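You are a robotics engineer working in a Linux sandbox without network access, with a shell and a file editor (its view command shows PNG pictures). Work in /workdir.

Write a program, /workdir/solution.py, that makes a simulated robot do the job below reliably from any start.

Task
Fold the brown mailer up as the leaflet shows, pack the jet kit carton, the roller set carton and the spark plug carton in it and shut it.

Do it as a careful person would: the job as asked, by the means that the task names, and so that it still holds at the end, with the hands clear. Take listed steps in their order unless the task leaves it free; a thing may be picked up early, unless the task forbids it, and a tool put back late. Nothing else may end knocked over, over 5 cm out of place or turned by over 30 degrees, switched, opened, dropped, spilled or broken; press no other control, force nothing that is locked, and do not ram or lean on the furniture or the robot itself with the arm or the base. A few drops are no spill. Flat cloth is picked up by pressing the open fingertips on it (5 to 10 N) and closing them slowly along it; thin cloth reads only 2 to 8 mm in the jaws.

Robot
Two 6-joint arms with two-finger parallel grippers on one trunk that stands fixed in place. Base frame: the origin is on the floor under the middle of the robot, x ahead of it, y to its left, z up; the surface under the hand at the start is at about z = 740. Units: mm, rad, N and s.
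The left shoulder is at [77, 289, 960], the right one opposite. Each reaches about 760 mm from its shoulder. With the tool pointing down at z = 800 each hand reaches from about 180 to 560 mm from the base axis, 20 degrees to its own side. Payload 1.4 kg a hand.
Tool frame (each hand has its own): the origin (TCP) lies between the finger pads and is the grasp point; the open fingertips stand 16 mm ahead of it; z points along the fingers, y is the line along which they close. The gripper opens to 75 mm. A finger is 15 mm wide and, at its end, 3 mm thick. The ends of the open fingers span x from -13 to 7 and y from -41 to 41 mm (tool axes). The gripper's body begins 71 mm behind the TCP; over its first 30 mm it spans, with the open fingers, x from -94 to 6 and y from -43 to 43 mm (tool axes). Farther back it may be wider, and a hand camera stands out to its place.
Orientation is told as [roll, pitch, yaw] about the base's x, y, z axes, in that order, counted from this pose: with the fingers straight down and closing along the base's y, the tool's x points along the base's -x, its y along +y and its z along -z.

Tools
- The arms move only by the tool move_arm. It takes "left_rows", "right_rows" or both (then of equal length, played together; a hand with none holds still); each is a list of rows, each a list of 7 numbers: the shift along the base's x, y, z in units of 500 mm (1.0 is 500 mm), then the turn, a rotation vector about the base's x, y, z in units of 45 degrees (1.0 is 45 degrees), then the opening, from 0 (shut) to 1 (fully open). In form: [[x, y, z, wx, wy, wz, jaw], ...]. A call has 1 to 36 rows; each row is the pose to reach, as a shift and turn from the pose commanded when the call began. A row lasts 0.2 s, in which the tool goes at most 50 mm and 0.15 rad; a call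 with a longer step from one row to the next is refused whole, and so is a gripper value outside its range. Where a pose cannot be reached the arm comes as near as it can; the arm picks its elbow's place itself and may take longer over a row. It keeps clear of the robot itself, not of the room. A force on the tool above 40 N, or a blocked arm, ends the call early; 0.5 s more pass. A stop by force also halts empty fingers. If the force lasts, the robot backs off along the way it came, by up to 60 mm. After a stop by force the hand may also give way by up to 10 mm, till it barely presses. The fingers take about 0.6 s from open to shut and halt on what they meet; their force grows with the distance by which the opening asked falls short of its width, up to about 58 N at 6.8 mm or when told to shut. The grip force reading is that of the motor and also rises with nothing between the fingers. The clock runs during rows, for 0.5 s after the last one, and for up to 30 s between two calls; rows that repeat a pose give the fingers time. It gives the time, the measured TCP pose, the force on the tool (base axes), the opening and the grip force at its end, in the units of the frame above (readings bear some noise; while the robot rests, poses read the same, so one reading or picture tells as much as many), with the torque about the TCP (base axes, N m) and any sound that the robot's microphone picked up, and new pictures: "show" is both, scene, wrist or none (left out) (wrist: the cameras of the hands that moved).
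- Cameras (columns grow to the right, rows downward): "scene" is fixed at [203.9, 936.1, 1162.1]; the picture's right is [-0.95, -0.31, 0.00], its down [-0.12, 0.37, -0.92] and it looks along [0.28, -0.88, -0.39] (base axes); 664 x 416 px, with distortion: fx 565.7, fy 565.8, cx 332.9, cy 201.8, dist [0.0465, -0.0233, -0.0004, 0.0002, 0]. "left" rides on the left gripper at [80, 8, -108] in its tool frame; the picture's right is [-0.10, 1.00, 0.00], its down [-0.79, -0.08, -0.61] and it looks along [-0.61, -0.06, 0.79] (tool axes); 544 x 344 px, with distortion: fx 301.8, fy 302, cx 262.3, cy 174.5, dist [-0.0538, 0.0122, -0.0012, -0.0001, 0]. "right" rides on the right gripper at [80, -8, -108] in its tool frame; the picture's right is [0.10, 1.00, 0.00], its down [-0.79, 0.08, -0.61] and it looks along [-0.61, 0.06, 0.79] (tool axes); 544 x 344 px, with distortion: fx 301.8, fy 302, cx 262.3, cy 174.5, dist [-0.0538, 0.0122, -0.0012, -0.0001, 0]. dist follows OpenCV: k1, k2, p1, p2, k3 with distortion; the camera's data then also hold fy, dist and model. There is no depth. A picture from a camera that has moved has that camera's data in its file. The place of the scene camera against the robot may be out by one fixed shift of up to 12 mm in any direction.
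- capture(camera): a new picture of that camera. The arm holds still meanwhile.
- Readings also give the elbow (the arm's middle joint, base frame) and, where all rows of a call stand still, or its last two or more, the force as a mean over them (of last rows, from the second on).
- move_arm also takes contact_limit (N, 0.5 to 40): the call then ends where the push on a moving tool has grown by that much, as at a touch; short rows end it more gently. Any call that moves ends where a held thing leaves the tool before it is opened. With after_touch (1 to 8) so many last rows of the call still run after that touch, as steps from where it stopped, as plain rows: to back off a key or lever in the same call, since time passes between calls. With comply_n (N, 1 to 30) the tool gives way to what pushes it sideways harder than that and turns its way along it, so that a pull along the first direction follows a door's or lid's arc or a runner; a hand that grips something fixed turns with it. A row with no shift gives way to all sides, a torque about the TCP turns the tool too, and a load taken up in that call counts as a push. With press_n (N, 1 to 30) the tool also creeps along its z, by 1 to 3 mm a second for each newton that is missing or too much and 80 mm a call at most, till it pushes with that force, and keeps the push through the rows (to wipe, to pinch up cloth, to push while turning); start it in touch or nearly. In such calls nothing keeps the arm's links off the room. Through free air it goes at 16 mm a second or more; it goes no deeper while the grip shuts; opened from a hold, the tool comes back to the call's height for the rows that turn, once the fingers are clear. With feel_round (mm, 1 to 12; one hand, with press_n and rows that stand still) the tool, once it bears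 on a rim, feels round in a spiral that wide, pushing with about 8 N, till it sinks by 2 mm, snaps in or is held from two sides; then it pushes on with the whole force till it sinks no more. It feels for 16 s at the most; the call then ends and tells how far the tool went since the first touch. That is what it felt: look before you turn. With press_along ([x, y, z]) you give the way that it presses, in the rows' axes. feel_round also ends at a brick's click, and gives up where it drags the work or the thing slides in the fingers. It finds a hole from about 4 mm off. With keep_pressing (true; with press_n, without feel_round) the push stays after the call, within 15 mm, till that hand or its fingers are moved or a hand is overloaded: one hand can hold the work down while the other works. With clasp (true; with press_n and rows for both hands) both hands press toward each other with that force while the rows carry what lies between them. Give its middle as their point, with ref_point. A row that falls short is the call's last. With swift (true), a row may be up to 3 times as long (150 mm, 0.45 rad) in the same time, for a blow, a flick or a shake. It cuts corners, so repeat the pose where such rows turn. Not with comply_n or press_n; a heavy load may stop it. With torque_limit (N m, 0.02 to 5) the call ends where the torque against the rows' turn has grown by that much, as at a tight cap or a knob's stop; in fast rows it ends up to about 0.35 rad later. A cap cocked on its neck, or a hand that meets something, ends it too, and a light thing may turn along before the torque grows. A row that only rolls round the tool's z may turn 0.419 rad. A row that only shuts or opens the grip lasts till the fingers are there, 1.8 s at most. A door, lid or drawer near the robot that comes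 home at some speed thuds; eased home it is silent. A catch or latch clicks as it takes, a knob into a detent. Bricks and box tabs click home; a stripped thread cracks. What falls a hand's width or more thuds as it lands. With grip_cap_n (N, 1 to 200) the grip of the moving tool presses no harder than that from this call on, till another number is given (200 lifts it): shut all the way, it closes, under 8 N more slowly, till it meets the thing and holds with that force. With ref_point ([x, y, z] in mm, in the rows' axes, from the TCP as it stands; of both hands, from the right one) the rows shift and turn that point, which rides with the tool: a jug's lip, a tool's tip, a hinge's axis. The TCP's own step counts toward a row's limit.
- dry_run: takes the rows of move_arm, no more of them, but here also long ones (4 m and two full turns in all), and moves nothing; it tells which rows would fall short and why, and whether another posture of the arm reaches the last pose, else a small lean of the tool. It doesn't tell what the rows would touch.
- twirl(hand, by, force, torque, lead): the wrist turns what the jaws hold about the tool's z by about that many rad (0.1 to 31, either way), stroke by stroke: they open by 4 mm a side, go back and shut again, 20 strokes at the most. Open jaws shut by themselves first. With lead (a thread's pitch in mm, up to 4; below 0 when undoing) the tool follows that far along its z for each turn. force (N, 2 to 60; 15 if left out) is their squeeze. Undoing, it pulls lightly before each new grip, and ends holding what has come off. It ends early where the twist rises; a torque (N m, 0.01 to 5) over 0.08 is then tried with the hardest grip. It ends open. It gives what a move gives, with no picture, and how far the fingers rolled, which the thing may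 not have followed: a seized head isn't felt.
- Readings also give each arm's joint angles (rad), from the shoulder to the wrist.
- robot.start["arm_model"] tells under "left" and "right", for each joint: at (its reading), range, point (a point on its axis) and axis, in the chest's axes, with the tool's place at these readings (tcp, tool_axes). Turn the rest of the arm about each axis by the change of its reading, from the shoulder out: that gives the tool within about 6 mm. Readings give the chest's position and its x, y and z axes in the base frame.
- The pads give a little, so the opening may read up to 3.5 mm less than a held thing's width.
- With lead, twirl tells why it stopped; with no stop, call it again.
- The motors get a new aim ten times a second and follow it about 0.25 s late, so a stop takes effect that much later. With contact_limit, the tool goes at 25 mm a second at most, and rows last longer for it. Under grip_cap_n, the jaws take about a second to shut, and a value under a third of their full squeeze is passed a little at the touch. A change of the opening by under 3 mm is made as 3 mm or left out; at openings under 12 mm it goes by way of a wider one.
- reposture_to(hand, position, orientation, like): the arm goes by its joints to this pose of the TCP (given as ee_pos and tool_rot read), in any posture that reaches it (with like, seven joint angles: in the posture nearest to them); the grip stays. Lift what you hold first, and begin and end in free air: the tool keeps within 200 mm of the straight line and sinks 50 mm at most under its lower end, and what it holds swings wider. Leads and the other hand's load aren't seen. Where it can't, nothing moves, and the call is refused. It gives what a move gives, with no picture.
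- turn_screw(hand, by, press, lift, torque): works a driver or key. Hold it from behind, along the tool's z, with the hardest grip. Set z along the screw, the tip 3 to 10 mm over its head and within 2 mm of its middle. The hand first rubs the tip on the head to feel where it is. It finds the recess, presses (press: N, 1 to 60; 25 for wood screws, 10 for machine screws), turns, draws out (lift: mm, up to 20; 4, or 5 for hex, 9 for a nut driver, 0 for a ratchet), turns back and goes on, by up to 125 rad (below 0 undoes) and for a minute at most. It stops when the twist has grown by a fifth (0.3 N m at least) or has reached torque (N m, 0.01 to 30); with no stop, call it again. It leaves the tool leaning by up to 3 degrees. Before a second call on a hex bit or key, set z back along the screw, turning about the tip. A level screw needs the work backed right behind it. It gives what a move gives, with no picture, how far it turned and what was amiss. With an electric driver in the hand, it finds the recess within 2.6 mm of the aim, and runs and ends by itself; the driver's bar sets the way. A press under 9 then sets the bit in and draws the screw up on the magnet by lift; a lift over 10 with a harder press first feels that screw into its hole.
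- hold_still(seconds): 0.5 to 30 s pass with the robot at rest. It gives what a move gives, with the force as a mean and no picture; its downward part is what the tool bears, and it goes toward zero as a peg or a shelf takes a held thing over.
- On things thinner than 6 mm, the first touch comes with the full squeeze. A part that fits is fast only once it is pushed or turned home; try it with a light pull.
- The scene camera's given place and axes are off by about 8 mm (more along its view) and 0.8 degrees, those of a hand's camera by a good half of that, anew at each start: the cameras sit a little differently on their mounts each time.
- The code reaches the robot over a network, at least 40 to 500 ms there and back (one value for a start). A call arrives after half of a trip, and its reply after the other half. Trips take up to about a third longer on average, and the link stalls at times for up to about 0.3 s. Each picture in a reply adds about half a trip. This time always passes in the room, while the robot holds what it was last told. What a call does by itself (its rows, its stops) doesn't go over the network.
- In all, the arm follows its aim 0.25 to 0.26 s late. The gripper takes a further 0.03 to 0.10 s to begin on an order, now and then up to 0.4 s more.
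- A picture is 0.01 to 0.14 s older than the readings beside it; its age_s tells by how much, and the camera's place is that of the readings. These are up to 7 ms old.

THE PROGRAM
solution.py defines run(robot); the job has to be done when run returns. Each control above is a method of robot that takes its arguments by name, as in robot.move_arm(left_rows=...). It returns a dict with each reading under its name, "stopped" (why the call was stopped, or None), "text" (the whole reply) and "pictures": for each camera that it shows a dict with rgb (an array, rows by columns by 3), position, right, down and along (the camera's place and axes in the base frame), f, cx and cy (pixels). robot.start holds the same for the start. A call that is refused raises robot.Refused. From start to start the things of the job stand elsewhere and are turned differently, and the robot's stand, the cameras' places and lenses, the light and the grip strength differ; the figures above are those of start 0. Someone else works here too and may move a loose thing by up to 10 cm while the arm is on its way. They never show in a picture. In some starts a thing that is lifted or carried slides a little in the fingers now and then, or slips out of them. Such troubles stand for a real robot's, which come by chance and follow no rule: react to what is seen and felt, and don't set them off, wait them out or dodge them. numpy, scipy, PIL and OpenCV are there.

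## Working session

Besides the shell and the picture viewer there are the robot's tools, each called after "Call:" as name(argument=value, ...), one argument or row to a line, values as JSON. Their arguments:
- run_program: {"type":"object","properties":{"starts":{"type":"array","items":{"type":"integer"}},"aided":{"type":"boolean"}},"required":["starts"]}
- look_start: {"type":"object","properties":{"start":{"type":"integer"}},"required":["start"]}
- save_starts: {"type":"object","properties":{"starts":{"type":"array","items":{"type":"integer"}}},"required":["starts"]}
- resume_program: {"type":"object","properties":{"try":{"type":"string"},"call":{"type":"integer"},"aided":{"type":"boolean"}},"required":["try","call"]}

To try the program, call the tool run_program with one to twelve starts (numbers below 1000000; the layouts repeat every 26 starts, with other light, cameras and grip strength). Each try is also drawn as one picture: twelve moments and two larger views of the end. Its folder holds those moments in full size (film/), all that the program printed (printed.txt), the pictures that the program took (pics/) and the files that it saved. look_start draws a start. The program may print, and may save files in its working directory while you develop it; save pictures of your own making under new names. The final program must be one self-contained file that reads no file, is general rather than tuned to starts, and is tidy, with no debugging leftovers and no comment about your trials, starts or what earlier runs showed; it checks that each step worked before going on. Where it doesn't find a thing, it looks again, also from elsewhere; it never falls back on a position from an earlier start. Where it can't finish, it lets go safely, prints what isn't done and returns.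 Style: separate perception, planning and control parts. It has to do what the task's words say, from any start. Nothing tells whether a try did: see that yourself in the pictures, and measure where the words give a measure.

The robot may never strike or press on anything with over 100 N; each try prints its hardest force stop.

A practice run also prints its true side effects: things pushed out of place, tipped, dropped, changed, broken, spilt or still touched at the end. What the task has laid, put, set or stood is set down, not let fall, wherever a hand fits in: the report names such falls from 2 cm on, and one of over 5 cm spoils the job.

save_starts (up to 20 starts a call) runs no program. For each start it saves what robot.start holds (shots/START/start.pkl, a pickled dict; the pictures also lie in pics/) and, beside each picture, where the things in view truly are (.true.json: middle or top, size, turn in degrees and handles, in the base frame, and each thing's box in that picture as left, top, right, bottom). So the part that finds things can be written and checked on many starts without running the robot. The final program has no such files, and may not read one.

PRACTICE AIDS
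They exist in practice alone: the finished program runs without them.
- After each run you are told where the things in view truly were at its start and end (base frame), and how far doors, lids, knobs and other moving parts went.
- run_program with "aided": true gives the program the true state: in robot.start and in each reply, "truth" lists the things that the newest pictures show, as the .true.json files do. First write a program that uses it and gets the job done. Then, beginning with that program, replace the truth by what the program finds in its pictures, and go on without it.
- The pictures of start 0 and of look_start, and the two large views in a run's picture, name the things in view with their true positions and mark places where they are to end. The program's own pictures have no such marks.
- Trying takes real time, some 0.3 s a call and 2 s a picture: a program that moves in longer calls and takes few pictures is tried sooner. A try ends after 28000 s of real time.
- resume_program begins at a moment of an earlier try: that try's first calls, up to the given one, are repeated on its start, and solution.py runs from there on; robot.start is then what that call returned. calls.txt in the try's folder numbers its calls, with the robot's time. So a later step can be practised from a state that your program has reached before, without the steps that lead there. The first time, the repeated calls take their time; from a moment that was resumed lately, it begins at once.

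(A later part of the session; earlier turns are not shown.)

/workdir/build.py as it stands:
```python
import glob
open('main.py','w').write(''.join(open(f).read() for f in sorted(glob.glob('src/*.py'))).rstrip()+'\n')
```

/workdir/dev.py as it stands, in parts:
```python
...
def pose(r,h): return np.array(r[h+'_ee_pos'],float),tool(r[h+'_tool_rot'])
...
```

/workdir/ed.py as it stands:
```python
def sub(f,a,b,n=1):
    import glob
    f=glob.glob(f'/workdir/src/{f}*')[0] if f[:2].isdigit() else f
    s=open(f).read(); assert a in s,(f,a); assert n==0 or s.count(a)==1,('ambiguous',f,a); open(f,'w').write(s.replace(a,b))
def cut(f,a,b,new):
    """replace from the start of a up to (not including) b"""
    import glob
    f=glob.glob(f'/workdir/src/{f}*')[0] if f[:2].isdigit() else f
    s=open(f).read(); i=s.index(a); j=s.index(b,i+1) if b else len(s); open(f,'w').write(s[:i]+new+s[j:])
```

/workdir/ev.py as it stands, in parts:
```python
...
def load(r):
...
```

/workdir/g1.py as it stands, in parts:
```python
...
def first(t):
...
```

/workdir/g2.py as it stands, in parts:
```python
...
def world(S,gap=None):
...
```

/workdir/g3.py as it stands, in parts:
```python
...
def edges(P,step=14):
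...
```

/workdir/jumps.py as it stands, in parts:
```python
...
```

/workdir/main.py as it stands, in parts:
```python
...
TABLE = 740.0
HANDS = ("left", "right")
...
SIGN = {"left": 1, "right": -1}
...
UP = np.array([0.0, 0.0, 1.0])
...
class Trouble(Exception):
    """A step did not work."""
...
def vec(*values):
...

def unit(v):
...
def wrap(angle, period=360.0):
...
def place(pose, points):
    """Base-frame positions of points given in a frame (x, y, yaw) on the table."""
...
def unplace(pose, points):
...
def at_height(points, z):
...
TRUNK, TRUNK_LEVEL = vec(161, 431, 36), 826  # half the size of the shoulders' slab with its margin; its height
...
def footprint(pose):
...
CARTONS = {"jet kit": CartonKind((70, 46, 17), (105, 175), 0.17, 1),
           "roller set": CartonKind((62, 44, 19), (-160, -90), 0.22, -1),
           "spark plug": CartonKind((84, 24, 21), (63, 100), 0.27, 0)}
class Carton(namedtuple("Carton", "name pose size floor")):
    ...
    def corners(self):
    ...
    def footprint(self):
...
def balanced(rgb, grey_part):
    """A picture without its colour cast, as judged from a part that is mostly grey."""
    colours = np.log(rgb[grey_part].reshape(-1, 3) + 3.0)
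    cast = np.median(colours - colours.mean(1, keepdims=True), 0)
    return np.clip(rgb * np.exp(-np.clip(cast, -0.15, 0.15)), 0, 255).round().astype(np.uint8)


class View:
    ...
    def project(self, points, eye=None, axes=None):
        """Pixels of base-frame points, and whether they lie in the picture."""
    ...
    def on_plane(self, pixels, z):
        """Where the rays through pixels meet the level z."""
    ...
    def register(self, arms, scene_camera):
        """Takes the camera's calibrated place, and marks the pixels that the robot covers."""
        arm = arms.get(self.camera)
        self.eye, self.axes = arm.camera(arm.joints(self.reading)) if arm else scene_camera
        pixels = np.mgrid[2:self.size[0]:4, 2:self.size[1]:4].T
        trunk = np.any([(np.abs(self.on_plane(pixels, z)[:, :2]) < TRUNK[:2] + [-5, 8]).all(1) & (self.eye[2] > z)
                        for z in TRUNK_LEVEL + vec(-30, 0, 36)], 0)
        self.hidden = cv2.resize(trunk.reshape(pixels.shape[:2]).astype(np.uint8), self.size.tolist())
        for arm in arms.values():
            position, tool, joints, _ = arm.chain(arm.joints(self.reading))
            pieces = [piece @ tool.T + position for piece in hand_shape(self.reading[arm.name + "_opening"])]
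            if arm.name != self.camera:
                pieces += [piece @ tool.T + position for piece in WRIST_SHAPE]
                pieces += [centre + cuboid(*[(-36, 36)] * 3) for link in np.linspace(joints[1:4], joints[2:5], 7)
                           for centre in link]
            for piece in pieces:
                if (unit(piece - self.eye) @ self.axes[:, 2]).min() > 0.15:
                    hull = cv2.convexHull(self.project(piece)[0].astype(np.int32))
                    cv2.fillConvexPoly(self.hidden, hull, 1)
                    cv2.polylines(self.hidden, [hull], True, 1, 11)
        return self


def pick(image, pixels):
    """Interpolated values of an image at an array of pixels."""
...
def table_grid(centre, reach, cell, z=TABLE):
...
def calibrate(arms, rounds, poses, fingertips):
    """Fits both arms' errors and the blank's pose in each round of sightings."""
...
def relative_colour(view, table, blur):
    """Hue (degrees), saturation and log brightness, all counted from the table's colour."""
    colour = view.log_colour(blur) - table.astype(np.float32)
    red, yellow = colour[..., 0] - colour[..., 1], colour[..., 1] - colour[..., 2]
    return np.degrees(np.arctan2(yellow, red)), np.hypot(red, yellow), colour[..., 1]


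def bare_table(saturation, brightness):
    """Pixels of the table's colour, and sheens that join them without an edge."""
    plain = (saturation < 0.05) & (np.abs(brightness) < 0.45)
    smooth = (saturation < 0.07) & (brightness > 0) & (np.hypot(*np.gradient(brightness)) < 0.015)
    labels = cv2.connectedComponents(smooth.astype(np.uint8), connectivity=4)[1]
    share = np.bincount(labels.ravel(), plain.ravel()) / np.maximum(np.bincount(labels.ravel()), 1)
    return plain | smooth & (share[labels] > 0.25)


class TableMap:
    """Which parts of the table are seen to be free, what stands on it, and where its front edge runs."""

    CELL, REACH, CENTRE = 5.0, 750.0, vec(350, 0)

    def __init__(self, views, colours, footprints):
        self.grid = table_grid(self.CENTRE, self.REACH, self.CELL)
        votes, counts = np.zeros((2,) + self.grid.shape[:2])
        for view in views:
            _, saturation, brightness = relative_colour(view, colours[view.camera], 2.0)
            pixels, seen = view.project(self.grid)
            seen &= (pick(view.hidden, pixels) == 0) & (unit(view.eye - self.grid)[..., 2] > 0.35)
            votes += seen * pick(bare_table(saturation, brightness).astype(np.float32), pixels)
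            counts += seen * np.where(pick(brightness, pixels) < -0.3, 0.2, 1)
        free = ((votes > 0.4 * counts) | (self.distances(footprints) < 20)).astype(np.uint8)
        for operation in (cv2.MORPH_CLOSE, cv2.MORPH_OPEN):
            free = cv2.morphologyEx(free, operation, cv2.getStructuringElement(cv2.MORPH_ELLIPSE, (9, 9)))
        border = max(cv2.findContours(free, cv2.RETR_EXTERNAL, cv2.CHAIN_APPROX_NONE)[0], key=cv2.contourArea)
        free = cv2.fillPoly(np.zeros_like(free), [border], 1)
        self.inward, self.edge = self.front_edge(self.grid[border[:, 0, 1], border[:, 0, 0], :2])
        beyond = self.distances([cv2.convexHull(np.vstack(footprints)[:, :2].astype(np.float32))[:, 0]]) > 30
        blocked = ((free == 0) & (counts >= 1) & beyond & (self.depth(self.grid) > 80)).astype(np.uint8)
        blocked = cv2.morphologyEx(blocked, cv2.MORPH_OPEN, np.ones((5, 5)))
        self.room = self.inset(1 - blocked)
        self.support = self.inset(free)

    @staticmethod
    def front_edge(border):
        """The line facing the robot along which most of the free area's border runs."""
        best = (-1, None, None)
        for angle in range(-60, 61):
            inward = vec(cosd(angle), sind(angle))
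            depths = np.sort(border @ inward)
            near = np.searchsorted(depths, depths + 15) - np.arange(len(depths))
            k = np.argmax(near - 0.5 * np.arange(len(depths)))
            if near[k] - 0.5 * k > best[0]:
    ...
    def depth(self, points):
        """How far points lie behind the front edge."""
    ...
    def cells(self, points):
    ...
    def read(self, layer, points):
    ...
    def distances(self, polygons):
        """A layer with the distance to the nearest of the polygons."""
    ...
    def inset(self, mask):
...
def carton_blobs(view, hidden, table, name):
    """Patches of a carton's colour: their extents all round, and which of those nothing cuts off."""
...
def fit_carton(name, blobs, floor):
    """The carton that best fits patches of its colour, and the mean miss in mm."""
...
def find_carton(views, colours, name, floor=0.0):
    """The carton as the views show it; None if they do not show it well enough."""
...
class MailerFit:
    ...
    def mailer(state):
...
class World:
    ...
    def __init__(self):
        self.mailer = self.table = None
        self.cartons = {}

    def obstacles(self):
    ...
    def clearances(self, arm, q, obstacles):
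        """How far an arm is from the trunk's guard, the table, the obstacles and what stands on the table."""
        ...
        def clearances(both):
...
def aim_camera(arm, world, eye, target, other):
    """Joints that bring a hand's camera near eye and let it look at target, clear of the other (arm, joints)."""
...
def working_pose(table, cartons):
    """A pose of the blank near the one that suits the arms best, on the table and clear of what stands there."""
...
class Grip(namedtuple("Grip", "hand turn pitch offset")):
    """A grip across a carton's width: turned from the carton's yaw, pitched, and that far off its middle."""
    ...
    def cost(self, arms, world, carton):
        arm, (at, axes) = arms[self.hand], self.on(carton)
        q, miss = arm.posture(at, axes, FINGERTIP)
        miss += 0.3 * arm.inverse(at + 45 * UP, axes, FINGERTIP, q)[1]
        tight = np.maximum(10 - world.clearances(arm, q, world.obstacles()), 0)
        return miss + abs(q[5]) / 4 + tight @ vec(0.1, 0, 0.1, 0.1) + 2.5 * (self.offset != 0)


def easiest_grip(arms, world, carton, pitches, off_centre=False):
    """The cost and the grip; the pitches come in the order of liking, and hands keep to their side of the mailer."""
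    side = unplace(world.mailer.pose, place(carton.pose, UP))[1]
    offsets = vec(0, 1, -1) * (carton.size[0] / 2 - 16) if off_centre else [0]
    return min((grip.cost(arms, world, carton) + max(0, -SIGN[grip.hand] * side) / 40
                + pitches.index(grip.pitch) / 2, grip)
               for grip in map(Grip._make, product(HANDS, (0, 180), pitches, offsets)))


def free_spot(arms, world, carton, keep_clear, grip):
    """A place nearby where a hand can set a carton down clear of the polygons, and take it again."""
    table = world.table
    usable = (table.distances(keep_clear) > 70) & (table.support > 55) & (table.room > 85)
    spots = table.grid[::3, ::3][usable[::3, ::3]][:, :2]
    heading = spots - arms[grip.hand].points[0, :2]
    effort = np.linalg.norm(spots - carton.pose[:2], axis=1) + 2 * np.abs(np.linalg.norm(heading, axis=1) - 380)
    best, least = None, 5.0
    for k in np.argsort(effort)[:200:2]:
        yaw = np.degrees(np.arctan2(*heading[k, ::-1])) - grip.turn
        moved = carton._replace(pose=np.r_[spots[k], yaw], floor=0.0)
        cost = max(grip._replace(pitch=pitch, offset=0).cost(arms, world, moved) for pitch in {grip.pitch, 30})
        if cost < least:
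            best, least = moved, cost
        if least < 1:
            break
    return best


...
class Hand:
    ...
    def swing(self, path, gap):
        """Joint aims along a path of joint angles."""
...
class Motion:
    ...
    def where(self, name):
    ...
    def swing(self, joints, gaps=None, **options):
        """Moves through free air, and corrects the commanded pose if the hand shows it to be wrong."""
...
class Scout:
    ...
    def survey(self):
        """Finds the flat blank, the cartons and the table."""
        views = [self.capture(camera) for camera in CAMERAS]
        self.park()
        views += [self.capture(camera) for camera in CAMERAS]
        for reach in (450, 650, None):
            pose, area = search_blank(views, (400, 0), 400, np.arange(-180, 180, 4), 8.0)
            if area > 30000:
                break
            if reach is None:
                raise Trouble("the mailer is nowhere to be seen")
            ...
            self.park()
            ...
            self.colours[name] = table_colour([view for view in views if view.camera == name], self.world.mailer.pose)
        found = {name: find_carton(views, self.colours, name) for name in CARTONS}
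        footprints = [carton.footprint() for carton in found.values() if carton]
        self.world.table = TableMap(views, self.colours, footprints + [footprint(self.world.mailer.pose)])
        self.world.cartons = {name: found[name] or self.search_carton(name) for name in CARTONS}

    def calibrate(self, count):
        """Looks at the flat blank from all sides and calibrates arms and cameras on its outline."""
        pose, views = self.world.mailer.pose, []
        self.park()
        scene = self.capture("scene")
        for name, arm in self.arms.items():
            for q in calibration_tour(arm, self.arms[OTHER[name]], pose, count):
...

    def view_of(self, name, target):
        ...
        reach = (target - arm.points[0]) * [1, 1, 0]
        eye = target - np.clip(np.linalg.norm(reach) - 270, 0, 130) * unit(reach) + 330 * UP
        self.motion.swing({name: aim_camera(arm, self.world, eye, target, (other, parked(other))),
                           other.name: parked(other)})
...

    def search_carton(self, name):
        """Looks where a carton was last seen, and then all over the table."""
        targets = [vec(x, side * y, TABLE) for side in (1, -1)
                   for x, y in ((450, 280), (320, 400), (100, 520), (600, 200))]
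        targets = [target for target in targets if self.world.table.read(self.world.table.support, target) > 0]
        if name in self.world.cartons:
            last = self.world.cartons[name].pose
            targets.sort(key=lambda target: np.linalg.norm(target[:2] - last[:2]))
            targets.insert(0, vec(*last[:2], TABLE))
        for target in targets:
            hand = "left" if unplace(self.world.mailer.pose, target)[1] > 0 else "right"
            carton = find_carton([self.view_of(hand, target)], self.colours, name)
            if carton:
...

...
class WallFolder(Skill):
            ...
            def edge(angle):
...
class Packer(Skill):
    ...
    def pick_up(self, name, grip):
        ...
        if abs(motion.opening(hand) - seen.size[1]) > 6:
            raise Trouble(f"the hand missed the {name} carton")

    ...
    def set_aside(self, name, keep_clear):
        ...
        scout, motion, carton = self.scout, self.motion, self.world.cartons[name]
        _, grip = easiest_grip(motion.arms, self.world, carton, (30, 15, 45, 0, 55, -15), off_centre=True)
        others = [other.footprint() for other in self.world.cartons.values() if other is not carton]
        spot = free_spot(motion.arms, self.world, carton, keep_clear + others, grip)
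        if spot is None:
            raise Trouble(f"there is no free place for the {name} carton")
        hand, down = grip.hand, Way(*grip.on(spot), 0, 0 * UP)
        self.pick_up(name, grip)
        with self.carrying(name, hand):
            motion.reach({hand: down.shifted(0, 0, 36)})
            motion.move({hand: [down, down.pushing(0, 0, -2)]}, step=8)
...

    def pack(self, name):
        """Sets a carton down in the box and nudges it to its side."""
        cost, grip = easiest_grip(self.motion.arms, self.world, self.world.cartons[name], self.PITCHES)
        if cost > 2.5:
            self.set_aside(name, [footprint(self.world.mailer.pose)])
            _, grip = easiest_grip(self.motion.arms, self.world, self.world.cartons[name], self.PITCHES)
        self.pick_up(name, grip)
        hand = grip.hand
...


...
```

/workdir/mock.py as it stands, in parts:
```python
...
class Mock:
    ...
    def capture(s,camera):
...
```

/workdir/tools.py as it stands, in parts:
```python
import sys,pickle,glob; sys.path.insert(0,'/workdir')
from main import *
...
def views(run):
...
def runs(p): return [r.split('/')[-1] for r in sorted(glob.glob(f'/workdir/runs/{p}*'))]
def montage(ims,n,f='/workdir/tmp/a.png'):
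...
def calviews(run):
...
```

```bash
cd /workdir && cat > tmp/e.py <<'E'
import sys; sys.path.insert(0,'/workdir')
from ed import *
sub('30','< TRUNK[:2] + [-5, 8])','< TRUNK[:2] + 8)')
sub('35','''        self.room = self.inset(1 - blocked)
''','''        sideways = self.grid[..., :2] @ vec(-self.inward[1], self.inward[0])
        ends = np.percentile(sideways[free > 0], (0.1, 99.9))  # beyond the table's ends there may be walls
        self.room = self.inset((1 - blocked) * (sideways > ends[0]) * (sideways < ends[1]))
''')
cut('70','''        eye = target - np.clip(np.linalg.norm(reach)''','''        self.motion.swing({name: aim_camera(arm''','''        eye = target - np.clip(np.linalg.norm(reach) - 300, -60, 130) * unit(reach) + 330 * UP
''')
cut('70','''    def search_carton(self, name):''','''        for target in targets:
''','''    def search_carton(self, name):
        """Looks where a carton was last seen, where the scene camera sees its colour, and all over the table."""
        table = self.world.table
        hints = [self.world.cartons[name].pose[:2]] if name in self.world.cartons else []
        if "scene" in self.colours:
            view = self.capture("scene")
            hints += [blob.centre for blob in carton_blobs(view, view.hidden, self.colours["scene"], name)]
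        spots = [vec(x, side * y) for side in (1, -1) for x, y in ((450, 280), (320, 400), (100, 520), (600, 200))]
        spots.sort(key=lambda spot: np.linalg.norm(spot - hints[0]) if hints else 0)
        targets = [target for target in at_height(hints + spots, TABLE)
                   if table.depth(target) > -40 and table.read(table.room, target) > 0]
''')
sub('50','''        tight = np.maximum(10 - world.clearances(arm, q, world.obstacles()), 0)
        return miss + abs(q[5]) / 4 + tight @ vec(0.1, 0, 0.1, 0.1) + 2.5 * (self.offset != 0)
''','''        tight = np.maximum(vec(15, 0, 10, 10) - world.clearances(arm, q, world.obstacles()), 0)
        return (miss + abs(q[5]) / 4 + tight @ vec(0.25, 0, 0.1, 0.1) + 2.5 * (self.offset != 0)
                + 3 * world.missed_grips.count((carton.name, self)))
''')
sub('50','''        self.cartons = {}
''','''        self.cartons, self.missed_grips = {}, []
''')
cut('50','def easiest_grip(','def free_spot(','''def easiest_grips(arms, world, carton, pitches, off_centre=False):
    """Each hand's best grip with its cost, the better one first.

    The pitches come in the order of liking, and each hand prefers its own side of the mailer."""
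    side = unplace(world.mailer.pose, place(carton.pose, UP))[1]
    offsets = vec(0, 1, -1) * (carton.size[0] / 2 - 16) if off_centre else [0]

    def rated(*choices):
        grip = Grip(*choices)
        liking = max(0, -SIGN[grip.hand] * side) / 40 + pitches.index(grip.pitch) / 2
        return grip.cost(arms, world, carton) + liking, grip

    return sorted(min(rated(hand, *rest) for rest in product((0, 180), pitches, offsets)) for hand in HANDS)


''')
cut('85','''        _, grip = easiest_grip(motion.arms, self.world, carton, (30''','''        hand, down = grip.hand''','''        others = [other.footprint() for other in self.world.cartons.values() if other is not carton]
        for cost, grip in easiest_grips(motion.arms, self.world, carton, (30, 15, 45, 0, 55, -15), off_centre=True):
            spot = free_spot(motion.arms, self.world, carton, keep_clear + others, grip)
            if spot and cost < 40:
                break
        else:
            raise Trouble(f"no hand can move the {name} carton to a free place")
''')
sub('85','''        cost, grip = easiest_grip(self.motion.arms, self.world, self.world.cartons[name], self.PITCHES)
''','''        cost, grip = easiest_grips(self.motion.arms, self.world, self.world.cartons[name], self.PITCHES)[0]
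''')
sub('85','''_, grip = easiest_grip(self.motion.arms, self.world, self.world.cartons[name], self.PITCHES)
''','''_, grip = easiest_grips(self.motion.arms, self.world, self.world.cartons[name], self.PITCHES)[0]
''')
sub('85','''            raise Trouble(f"the hand missed''','''            self.world.missed_grips.append((name, grip))
            raise Trouble(f"the hand missed''')
E
python3 tmp/e.py; python3 build.py; cat > t12.py <<'E'
from tools import *
ims=[]
for r in [x for p in sys.argv[1:] for x in runs(p)]:
    if not os.path.exists(f'runs/{r}/states.pkl'): continue
    s=pickle.loads(pickle.load(open(f'runs/{r}/states.pkl','rb'))[0]['job']); w=s.world
    V=[v.register(s.scout.arms,None) for v in views(r) if v.camera in HANDS and v.d['tag'].startswith('find')][4:]
    t=TableMap(V,s.scout.colours,[c.footprint() for c in w.cartons.values()]+[footprint(w.mailer.pose)])
    print(r,working_pose(t,w.cartons.values()),working_pose(w.table,w.cartons.values()),round(t.edge),round(w.table.edge))
    im=np.dstack([(w.table.room>0)*200,(t.support>0)*200,(t.room>0)*200]).astype('u1')
    for c in w.cartons.values(): cv2.circle(im,t.cells(c.pose[:2]).astype(int),3,(255,0,0),-1)
    cv2.rectangle(im,t.cells([-161,-431]).astype(int),t.cells([161,431]).astype(int),(0,0,0))
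    ims.append(im[::-1,::-1][20:260])
montage(ims,4)
E
python3 t12.py 065 062_start109 061; python3 jumps.py 065_start133 | head -5
```

```text
Traceback (most recent call last):
  File "/workdir/t12.py", line 4, in <module>
    if not os.path.exists(f'runs/{r}/states.pkl'): continue
           ^^
NameError: name 'os' is not defined. Did you forget to import 'os'?
```

View /workdir/tmp/a.png

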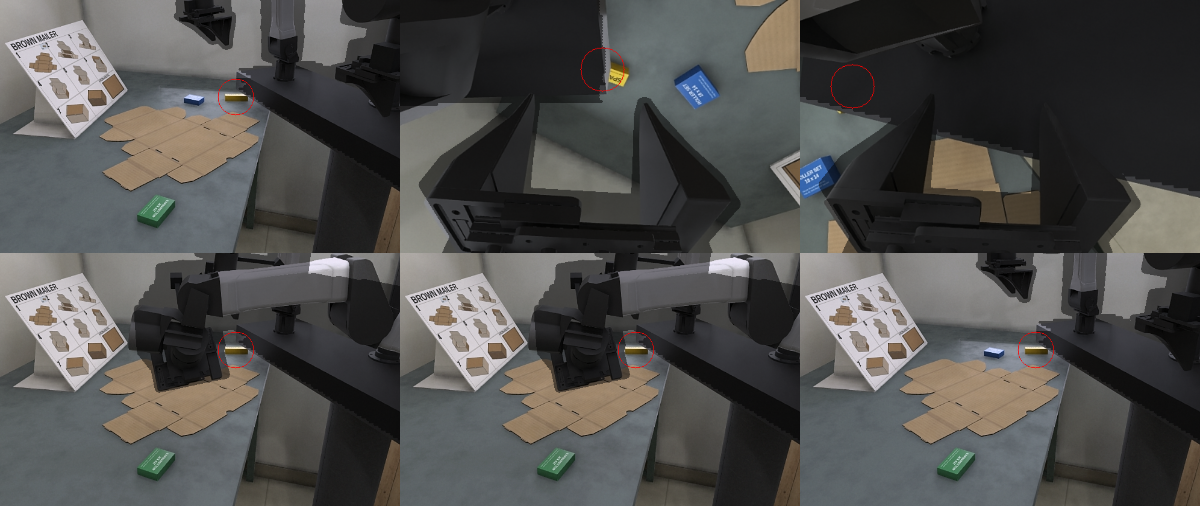

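```bash
cd /workdir && sed -i '1a import os' t12.py && python3 t12.py 065 062_start109 061; cat jumps.py; grep -n 'has moved' -B2 runs/065_start133/detail.txt | cut -c1-100
```

```text
065_start133 [386.   0.   0.] [386.   0.   0.] 181 181
065_start140 [398. -90.   4.] [398. -90.   4.] 296 295
065_start144 [355.  75.  -6.] [355.  75.  -6.] 144 143
065_start153 [399.  15.  14.] [399.  15.  14.] 61 61
065_start180 [355. -15.   4.] [355. -30.   4.] 144 145
062_start109 [392. -45.   6.] [392. -45.   6.] 272 272
061_start104 [392.  15.  -2.] [392.  15.  -2.] 243 243
061_start106 [373.  15.   0.] [373.  15.   0.] 168 168
061_start113 [373.   0.   0.] [373.   0.   0.] 135 139
061_start117 [386.   0.   0.] [386.   0.   0.] 219 219
061_start120 [386.  30.   0.] [386.  30.   0.] 212 212
061_start128 [355. -15.   4.] [355. -15.   4.] 141 138
from tools import *
for p in sys.argv[1:]:
  for run in runs(p):
    L=log(run); T={}; o=[]
    if isinstance(L,list): continue
    for m in L['moves']:
        for n,t in m.get('things',{}).items():
            if n in T and np.linalg.norm((np.array(t['centre'])-T[n]['centre'])[:2])>(20 if 'mailer' in n else 8) and not m['at'].startswith(('pack','set_aside','slide')):
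                d=min(np.linalg.norm(m['true'][h][0]-T[n]['centre']) for h in HANDS)
                if d>40 or 'mailer' in n: o.append(f"{m['call']} {m['at']} {n[:9]} {np.array(t['centre'])-T[n]['centre']} d{d:.0f}")
            T[n]=t
    if o: print(run,o[:6])
82-packed [  7.  -51.3   1. ] Carton(name='roller set', pose=array([377.8, -53.2,   1.3]), size=(62,
83-# 12 pack the spark plug carton call 383 t None
84:RETRY the spark plug carton has moved
--
86- look 396 (370 -2 -0.1 t2) fw90 bw90 l2 t2 lfe90 lbe90 low90 lwt83 liw97 rfe90 rbe90 row90 rwt83 
87-   err [-0.8 -0.4  0.2] t2
88:RETRY the spark plug carton has moved
--
90- look 409 (370 -2 -0.1 t2) fw90 bw90 l2 lfe90 lbe90 low90 lwt83 liw97 rfe90 rbe90 row90 rwt83 riw
91-   err [-0.1 -0.6  0.2] t2
92:RETRY the spark plug carton has moved
--
94- look 422 (369 -2 -0.1 t2) fw90 bw90 l2 lfe90 lbe90 low90 lwt83 liw97 rfe90 rbe90 row90 rwt83 riw
95-   err [-1.3 -0.   0.2] t2
96:RETRY the spark plug carton has moved
--
98- look 437 (369 -2 0.0 t2) fw90 bw90 l2 t2 lfe90 lbe90 low90 lwt83 liw97 rfe90 rbe90 row90 rwt83 r
99-   err [-1.1  0.   0.2] t2
100:RETRY the spark plug carton has moved
```

View /workdir/tmp/a.png

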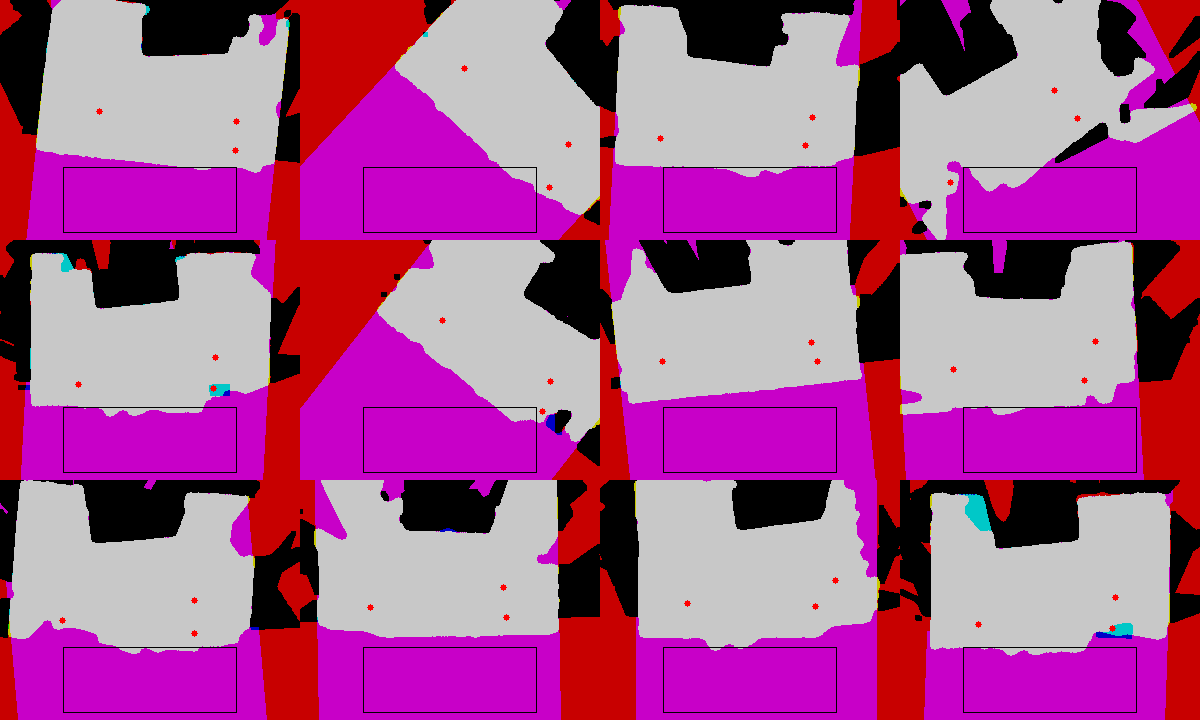

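```bash
cd /workdir && cat > t17.py <<'E'
from tools import *
L,V=calviews('065_start133'); ims=[]; C=L['colours']
for v in V:
    if 383<v.d['call']<456 and v.camera=='right':
        p,s=v.project(vec(246,-427,750))
        if not s: continue
        b=carton_blobs(v,v.hidden,C[v.camera],'spark plug'); print(v.d['call'],[(x.centre,int(x.whole.sum())) for x in b], b and b[0].whole.any() and fit_carton('spark plug',b[:1],0.))
        im=v.rgb.copy(); im[v.hidden>0]//=2; ims.append(cv2.resize(im,(400,253)))
ims=ims[:3]
L,V=calviews('065_start153')
V=[v for v in V if v.d['tag'].startswith('find') and v.camera in HANDS]
ims+=[cv2.resize(v.rgb,(400,253)) for v in V[-4:-1]]
montage(ims,3)
E
python3 t17.py | cut -c1-220 | head -8
```

```text
387 [(array([ 236.5, -388.6], dtype=float32), 36)] (Carton(name='spark plug', pose=array([ 249.8, -426.5,  -67.7]), size=(84, 24, 21), floor=0.0), np.float64(16.247448181890505))
390 [(array([ 245.2, -422.8], dtype=float32), 36)] (Carton(name='spark plug', pose=array([ 245.8, -422.6,  111.6]), size=(84, 24, 21), floor=0.0), np.float64(2.193042199222379))
400 [(array([ 243.5, -412.1], dtype=float32), 36)] (Carton(name='spark plug', pose=array([ 249.9, -425.7,  113.5]), size=(84, 24, 21), floor=0.0), np.float64(7.208881204149687))
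403 [(array([ 246. , -423.9], dtype=float32), 36)] (Carton(name='spark plug', pose=array([ 246.6, -423.6,  111.1]), size=(84, 24, 21), floor=0.0), np.float64(1.49440959715412))
413 [(array([ 244.1, -410.6], dtype=float32), 36)] (Carton(name='spark plug', pose=array([ 251.1, -427. ,  112.8]), size=(84, 24, 21), floor=0.0), np.float64(8.497799105405678))
416 [(array([ 246.4, -419.9], dtype=float32), 36)] (Carton(name='spark plug', pose=array([ 246.9, -421.9,  111.8]), size=(84, 24, 21), floor=0.0), np.float64(3.1441526252196006))
426 [(array([ 241.8, -408.8], dtype=float32), 36)] (Carton(name='spark plug', pose=array([ 250.1, -425.6,  113.7]), size=(84, 24, 21), floor=0.0), np.float64(9.113780461200967))
429 [(array([ 245.3, -418.9], dtype=float32), 36)] (Carton(name='spark plug', pose=array([ 247.7, -421.1,  112.7]), size=(84, 24, 21), floor=0.0), np.float64(5.5214605130431975))
```

View /workdir/tmp/a.png

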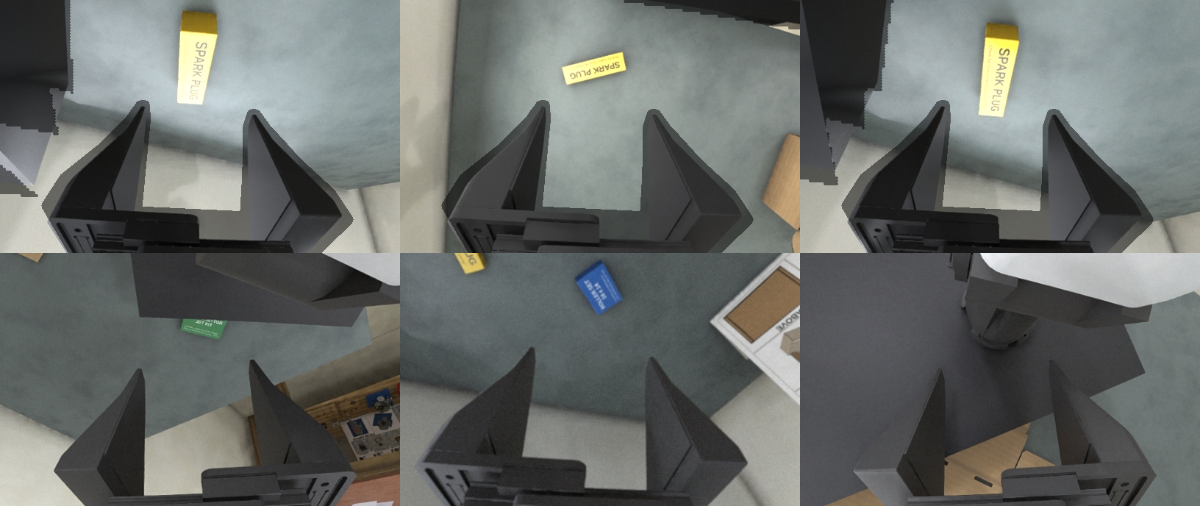

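```bash
cd /workdir && cat > t17.py <<'E'
from tools import *
L,V=calviews('065_start133'); v=[v for v in V if v.d['call']==387][0]; print(v.rgb[45:150:12,252].tolist(), np.exp(L['colours']['right'])-10)
L,V=calviews('065_start153'); C=L['colours']; print({k:np.exp(c)-10 for k,c in C.items()})
V=[v for v in V if v.d['tag'].startswith('find') and v.camera in HANDS][4:]; ims=[]
for v in V:
    _,s,b=relative_colour(v,C[v.camera],2.); m=bare_table(s,b)&(v.hidden==0)
    P=v.on_plane(np.argwhere(m)[::20,::-1],TABLE) if m.any() else np.zeros((0,3)); n=((P[:,:2]@vec(.85,.52)<100)).sum()
    if n>30: im=v.rgb.copy(); im[m,0]=200; ims.append((n,cv2.resize(im,(400,253)))); print(v.d['call'],v.camera,n)
montage([i for _,i in sorted(ims,key=lambda x:-x[0])[:3]],3)
E
python3 t17.py | cut -c1-320 | head -18
```

```text
[[255, 255, 174], [255, 254, 181], [255, 254, 188], [255, 255, 193], [255, 254, 202], [255, 255, 221], [255, 255, 229], [255, 255, 236], [196, 203, 197]] [127.  136.9 133.3]
{'scene': array([87.2, 92.7, 94.2], dtype=float32), 'left': array([ 94. , 101.6, 100. ], dtype=float32), 'right': array([89.2, 94.6, 91.4], dtype=float32)}
52 right 789
```

View /workdir/tmp/a.png

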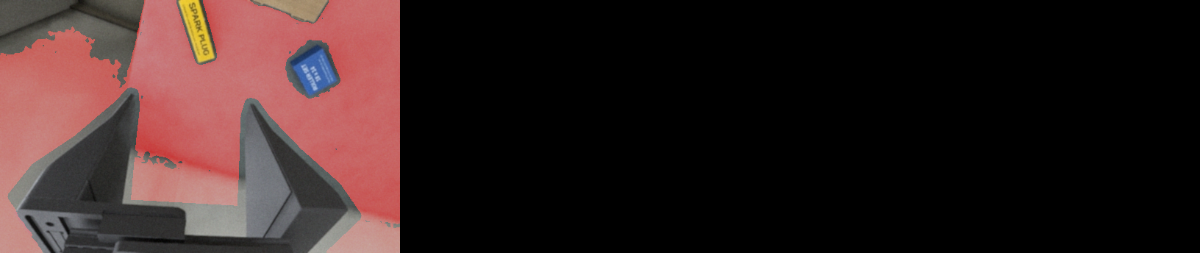

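```bash
cd /workdir && cat > tmp/e.py <<'E'
import sys; sys.path.insert(0,'/workdir')
from ed import *
cut('35','def bare_table(','class TableMap','''def bare_table(saturation, brightness):
    """Even patches of the table's colour, and sheens that join them without an edge."""
    even = cv2.erode((np.hypot(*np.gradient(brightness)) < 0.02).astype(np.uint8), np.ones((5, 5))) > 0
    plain = even & (saturation < 0.05) & (np.abs(brightness) < 0.45)
    sheen = even & (saturation < 0.07) & (brightness > 0)
    labels = cv2.connectedComponents(sheen.astype(np.uint8), connectivity=4)[1]
    share = np.bincount(labels.ravel(), plain.ravel()) / np.maximum(np.bincount(labels.ravel()), 1)
    return plain | sheen & (share[labels] > 0.25)


''')
cut('35','''        free = ((votes > 0.4 * counts)''','''        border = max(''','''        disc = cv2.getStructuringElement(cv2.MORPH_ELLIPSE, (9, 9))
        free = ((votes > 0.4 * counts) | (self.distances(footprints) < 20)).astype(np.uint8)
        free |= cv2.morphologyEx(free, cv2.MORPH_CLOSE, disc) * (counts == 0)
        free = cv2.morphologyEx(free, cv2.MORPH_OPEN, disc)
''')
sub('30','''    return np.clip(rgb * np.exp(-np.clip(cast, -0.15, 0.15)), 0, 255).round().astype(np.uint8)
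''','''    return np.clip(rgb * np.exp(-np.clip(cast, -0.15, 0.15)), 0, 255).round().astype(np.uint8)
''')
sub('35','''    return np.degrees(np.arctan2(yellow, red)), np.hypot''','''    bleached = (view.rgb[..., :2].min(2) > 240) & (yellow > 0.03)  # glare on yellow leaves only blue below its limit
    red, yellow = np.where(bleached, 0, red), np.where(bleached, np.clip(8 * yellow, yellow, 0.7), yellow)
    return np.degrees(np.arctan2(yellow, red)), np.hypot''')
sub('35','np.clip(8 * yellow, yellow, 0.7)','np.maximum(yellow, np.minimum(8 * yellow, 0.7))')
cut('70','''        found = {name: find_carton''','''    def calibrate(self''','''        found = {name: find_carton(views, self.colours, name) for name in CARTONS}
        self.world.cartons = {name: carton for name, carton in found.items() if carton}
        self.map_table(views)
        self.world.cartons = {name: found[name] or self.search_carton(name) for name in CARTONS}
        self.map_table(views)

    def map_table(self, views):
        footprints = [carton.footprint() for carton in self.world.cartons.values()]
        self.world.table = TableMap(views, self.colours, footprints + [footprint(self.world.mailer.pose)])

''')
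E
python3 tmp/e.py; python3 build.py; sed -i 's/ims.append(im\[::-1,::-1\]\[20:260\])/ims.append(cv2.resize(im[::-1,::-1][20:260],(200,160)))/; s/montage(ims,4)/montage(ims,6)/; s/print(r,working_pose(t,w.cartons.values()),.*/print(r[9:],working_pose(t,w.cartons.values()),round(t.edge),round(np.degrees(np.arctan2(*t.inward[::-1]))),end="; ")/' t12.py; python3 t12.py 065 062 061
```

```text
133 [373.   0.   0.] 188 -6; 140 [ 392. -105.    4.] 297 -45; 144 [386.  45.   0.] 117 10; 153 [386.  15.  -2.] 152 39; 180 [386.  30.   2.] 153 -2; 107 [373.   0.  -4.] 189 -6; 109 [392. -60.   4.] 274 -40; 114 [ 392. -105.    4.] 297 -45; 118 [386.  30.   0.] 154 -2; 154 [386.  30.   0.] 162 0; 104 [392.  45.   0.] 246 5; 106 [355.  30.   0.] 172 3; 113 [361. -15.   6.] 141 5; 117 [386.   0.   0.] 225 1; 120 [386.  30.   0.] 217 0; 128 [386.  30.   0.] 152 -1; 
```

View /workdir/tmp/a.png

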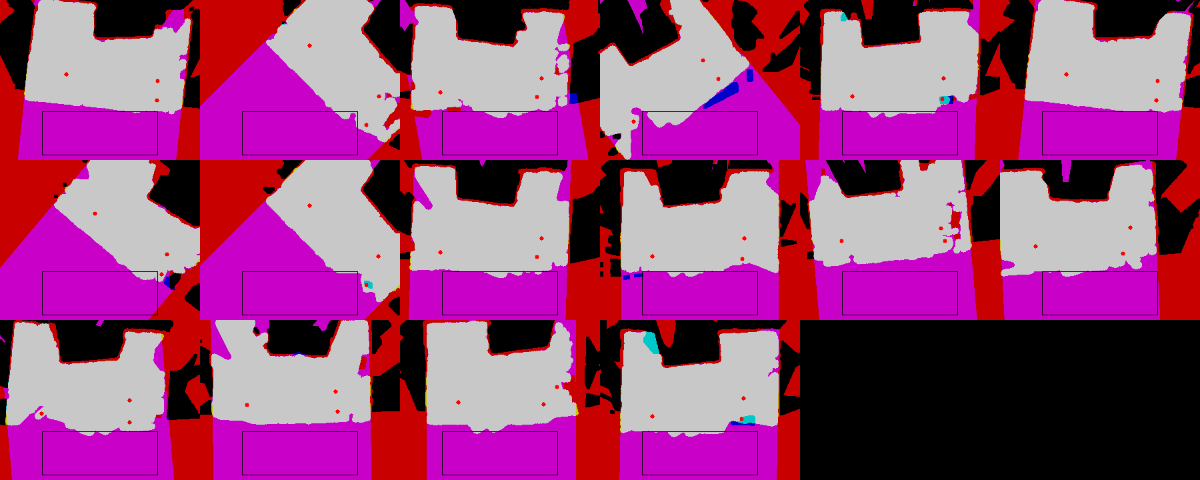

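```bash
cd /workdir && cat > tmp/e.py <<'E'
import sys; sys.path.insert(0,'/workdir')
from ed import *
cut('35','def bare_table(','    @staticmethod\n    def front_edge','''def bare_table(saturation, brightness):
    """Pixels of the table's colour with the sheens that join them; and those of them that are clear of edges."""
    slope = np.hypot(*np.gradient(brightness))
    plain = (saturation < 0.05) & (np.abs(brightness) < 0.45)
    sheen = (saturation < 0.07) & (brightness > 0) & (slope < 0.015)
    labels = cv2.connectedComponents(sheen.astype(np.uint8), connectivity=4)[1]
    share = np.bincount(labels.ravel(), plain.ravel()) / np.maximum(np.bincount(labels.ravel()), 1)
    bare = plain | sheen & (share[labels] > 0.25)
    return np.dstack([bare, bare & (cv2.dilate(slope, np.ones((5, 5))) < 0.02)]).astype(np.float32)


def largest_border(mask):
    return max(cv2.findContours(mask, cv2.RETR_EXTERNAL, cv2.CHAIN_APPROX_NONE)[0], key=cv2.contourArea)


class TableMap:
    """Which parts of the table are seen to be free, what stands on it, and where its front edge runs."""

    CELL, REACH, CENTRE = 5.0, 750.0, vec(350, 0)

    def __init__(self, views, colours, footprints):
        self.grid = table_grid(self.CENTRE, self.REACH, self.CELL)
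        votes, counts = 0, 0
        for view in views:
            _, saturation, brightness = relative_colour(view, colours[view.camera], 2.0)
            pixels, seen = view.project(self.grid)
            seen &= (pick(view.hidden, pixels) == 0) & (unit(view.eye - self.grid)[..., 2] > 0.35)
            votes += seen[..., None] * pick(bare_table(saturation, brightness), pixels)
            counts += seen * np.where(pick(brightness, pixels) < -0.3, 0.2, 1)
        covered = self.distances(footprints) < 20
        free = self.table_top(*[((votes[..., k] > 0.4 * counts) | covered).astype(np.uint8) for k in (0, 1)])
        rows, columns = largest_border(free)[:, 0, ::-1].T
        self.inward, self.edge = self.front_edge(self.grid[rows, columns, :2])
        beyond = self.distances([cv2.convexHull(np.vstack(footprints)[:, :2].astype(np.float32))[:, 0]]) > 30
        blocked = ((free == 0) & (counts >= 1) & beyond & (self.depth(self.grid) > 80)).astype(np.uint8)
        blocked = cv2.morphologyEx(blocked, cv2.MORPH_OPEN, np.ones((5, 5)))
        sideways = self.grid[..., :2] @ vec(-self.inward[1], self.inward[0])
        ends = np.percentile(sideways[free > 0], (0.1, 99.9))
        blocked |= (sideways < ends[0]) | (sideways > ends[1])  # beyond the table's ends there may be walls
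        self.room = self.inset(1 - blocked) - self.inset(blocked)
        self.support = self.inset(free)

    @staticmethod
    def table_top(bare, unbroken):
        """The bare cells, without the floor or walls of like colour that lie beyond an edge."""
        disc = cv2.getStructuringElement(cv2.MORPH_ELLIPSE, (9, 9))
        hull = cv2.convexHull(largest_border(cv2.morphologyEx(unbroken, cv2.MORPH_OPEN, disc)))
        within = cv2.dilate(cv2.fillPoly(np.zeros_like(bare), [hull], 1), np.ones((5, 5)))
        top = cv2.morphologyEx(cv2.morphologyEx(bare, cv2.MORPH_CLOSE, disc), cv2.MORPH_OPEN, disc) & within
        return cv2.fillPoly(np.zeros_like(top), [largest_border(top)], 1)

''')
E
python3 tmp/e.py; python3 build.py; python3 t12.py 065 062 061
```

```text
133 [386.   0.   0.] 181 -6; 140 [398. -90.   4.] 294 -44; 144 [355.  75.  -6.] 144 -3; 153 [386.  15.   0.] 152 37; 180 [361. -75.   6.] 144 -3; 107 [386.   0.   0.] 184 -6; 109 [392. -45.   4.] 269 -39; 114 [398. -90.   4.] 290 -45; 118 [355.  75.  -6.] 149 -2; 154 [355. -60.   2.] 139 -2; 104 [392.  15.  -2.] 243 6; 106 [373.  30.   0.] 168 3; 113 [373.   0.   0.] 135 5; 117 [386.   0.   0.] 219 1; 120 [386.  30.   0.] 212 0; 128 [355. -60.   2.] 141 -2; 
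```

View /workdir/tmp/a.png

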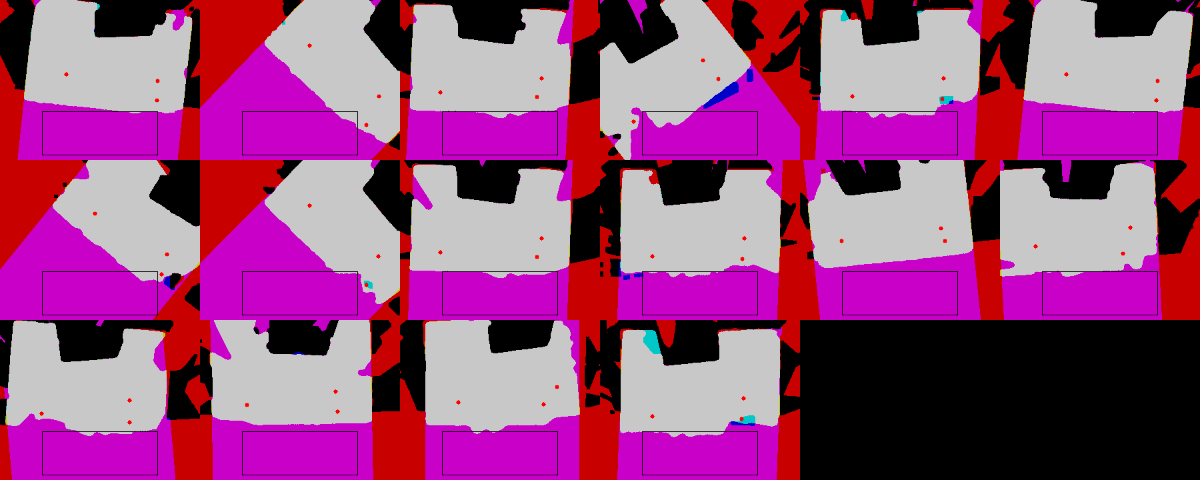

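```bash
cd /workdir && cat > tmp/e.py <<'E'
import sys; sys.path.insert(0,'/workdir')
from ed import *
sub('35','self.inset(1 - blocked) - self.inset(blocked)','np.where(blocked, self.CELL - self.inset(blocked), self.inset(1 - blocked))')
E
python3 tmp/e.py; python3 build.py; cat > t21.py <<'E'
from tools import *
for r in [x for p in sys.argv[1:] for x in runs(p)]:
    L,V=calviews(r); C=L['colours']; o=[]; n=0
    if 'left' not in C: continue
    def err(c,t): return None if c is None else (round(np.linalg.norm(c.pose[:2]-t['centre'][:2])),round(wrap(c.pose[2]-t['yaw'],180)),c.size==CARTONS[c.name].size)
    S=[v for v in V if v.d['tag'].startswith('find') and v.camera in HANDS and 9<v.d['call']<=53]
    for k in CARTONS:
        t=S[-1].d['truth'].get(k+' carton'); e=t and err(find_carton(S,C,k),t)
        if not e or e[0]>12 or not e[2]: o.append(('survey',k[:3],e))
        for v in V:
            t=v.d['truth'].get(k+' carton')
            if v.camera in HANDS and t and t['call']==v.d['call'] and v.d['tag'].startswith(('pack','bring')) and np.linalg.norm(v.eye-t['centre'])<215 and np.abs(v.project(vec(*t['centre']))[0]-[262,80]).max()<60:
                e=err(find_carton([v],C,k),t); n+=1
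                if not e or e[0]>8 or abs(e[1])>4 or not e[2]: o.append((v.d['call'],k[:3],e))
    print(r[9:],n,o or '',end='; ')
E
python3 t21.py 065 & python3 t21.py 062 061 > tmp/o.txt; wait; cat tmp/o.txt
```

```text
133 12 ; 135 0 ; 140 6 [('survey', 'spa', None)]; 144 3 ; 153 2 ; 180 12 [('survey', 'spa', None)]; 107 8 [(380, 'spa', (10, 0, False)), (419, 'spa', (10, 0, False))]; 109 7 ; 114 7 [('survey', 'spa', None), (395, 'spa', (16, 3, False))]; 118 0 ; 127 0 ; 154 2 [('survey', 'spa', None)]; 104 3 ; 106 9 ; 113 7 ; 117 5 [(395, 'spa', (8, 0, False))]; 120 7 [(384, 'spa', None)]; 128 0 ; 
```

```bash
cd /workdir && cat > t22.py <<'E'
from tools import *
ims=[]
for a in sys.argv[1:]:
    r,c,k=a.split(':'); k=[n for n in CARTONS if n.startswith(k)][0]; L,V=calviews(runs(r)[0]); v=[v for v in V if v.d['call']==int(c)][0]; C=L['colours'][v.camera]
    b=carton_blobs(v,v.hidden,C,k); im=v.rgb.copy(); im[v.hidden>0]//=2
    for x in b:
        if not x.whole.any(): continue
        f,m=fit_carton(k,[x],0.); print(a,x.whole.sum(),round(x.vividness,2),f.pose,f.size,round(m,1),v.d['truth'].get(k+' carton',{}).get('centre'))
        cv2.polylines(im,[cv2.convexHull(v.project(f.corners())[0].astype('i4'))],True,(255,0,0))
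    ims.append(cv2.resize(im,(400,253)))
montage(ims,3)
E
python3 t22.py 061_start120:384:s 062_start107:380:s 062_start114:395:s
```

```text
061_start120:384:s 36 1.07 [ 291.6 -354.1   79.1] (84, 24, 21) 9.9 [292.0, -354.0, 750.0]
062_start107:380:s 21 0.57 [ 244.1 -417.5  110.9] (84, 21, 24) 0.8 [246.0, -427.0, 750.0]
062_start114:395:s 19 0.46 [  74.3 -494.5   18.7] (84, 21, 24) 1.4 [60.0, -501.0, 750.0]
```

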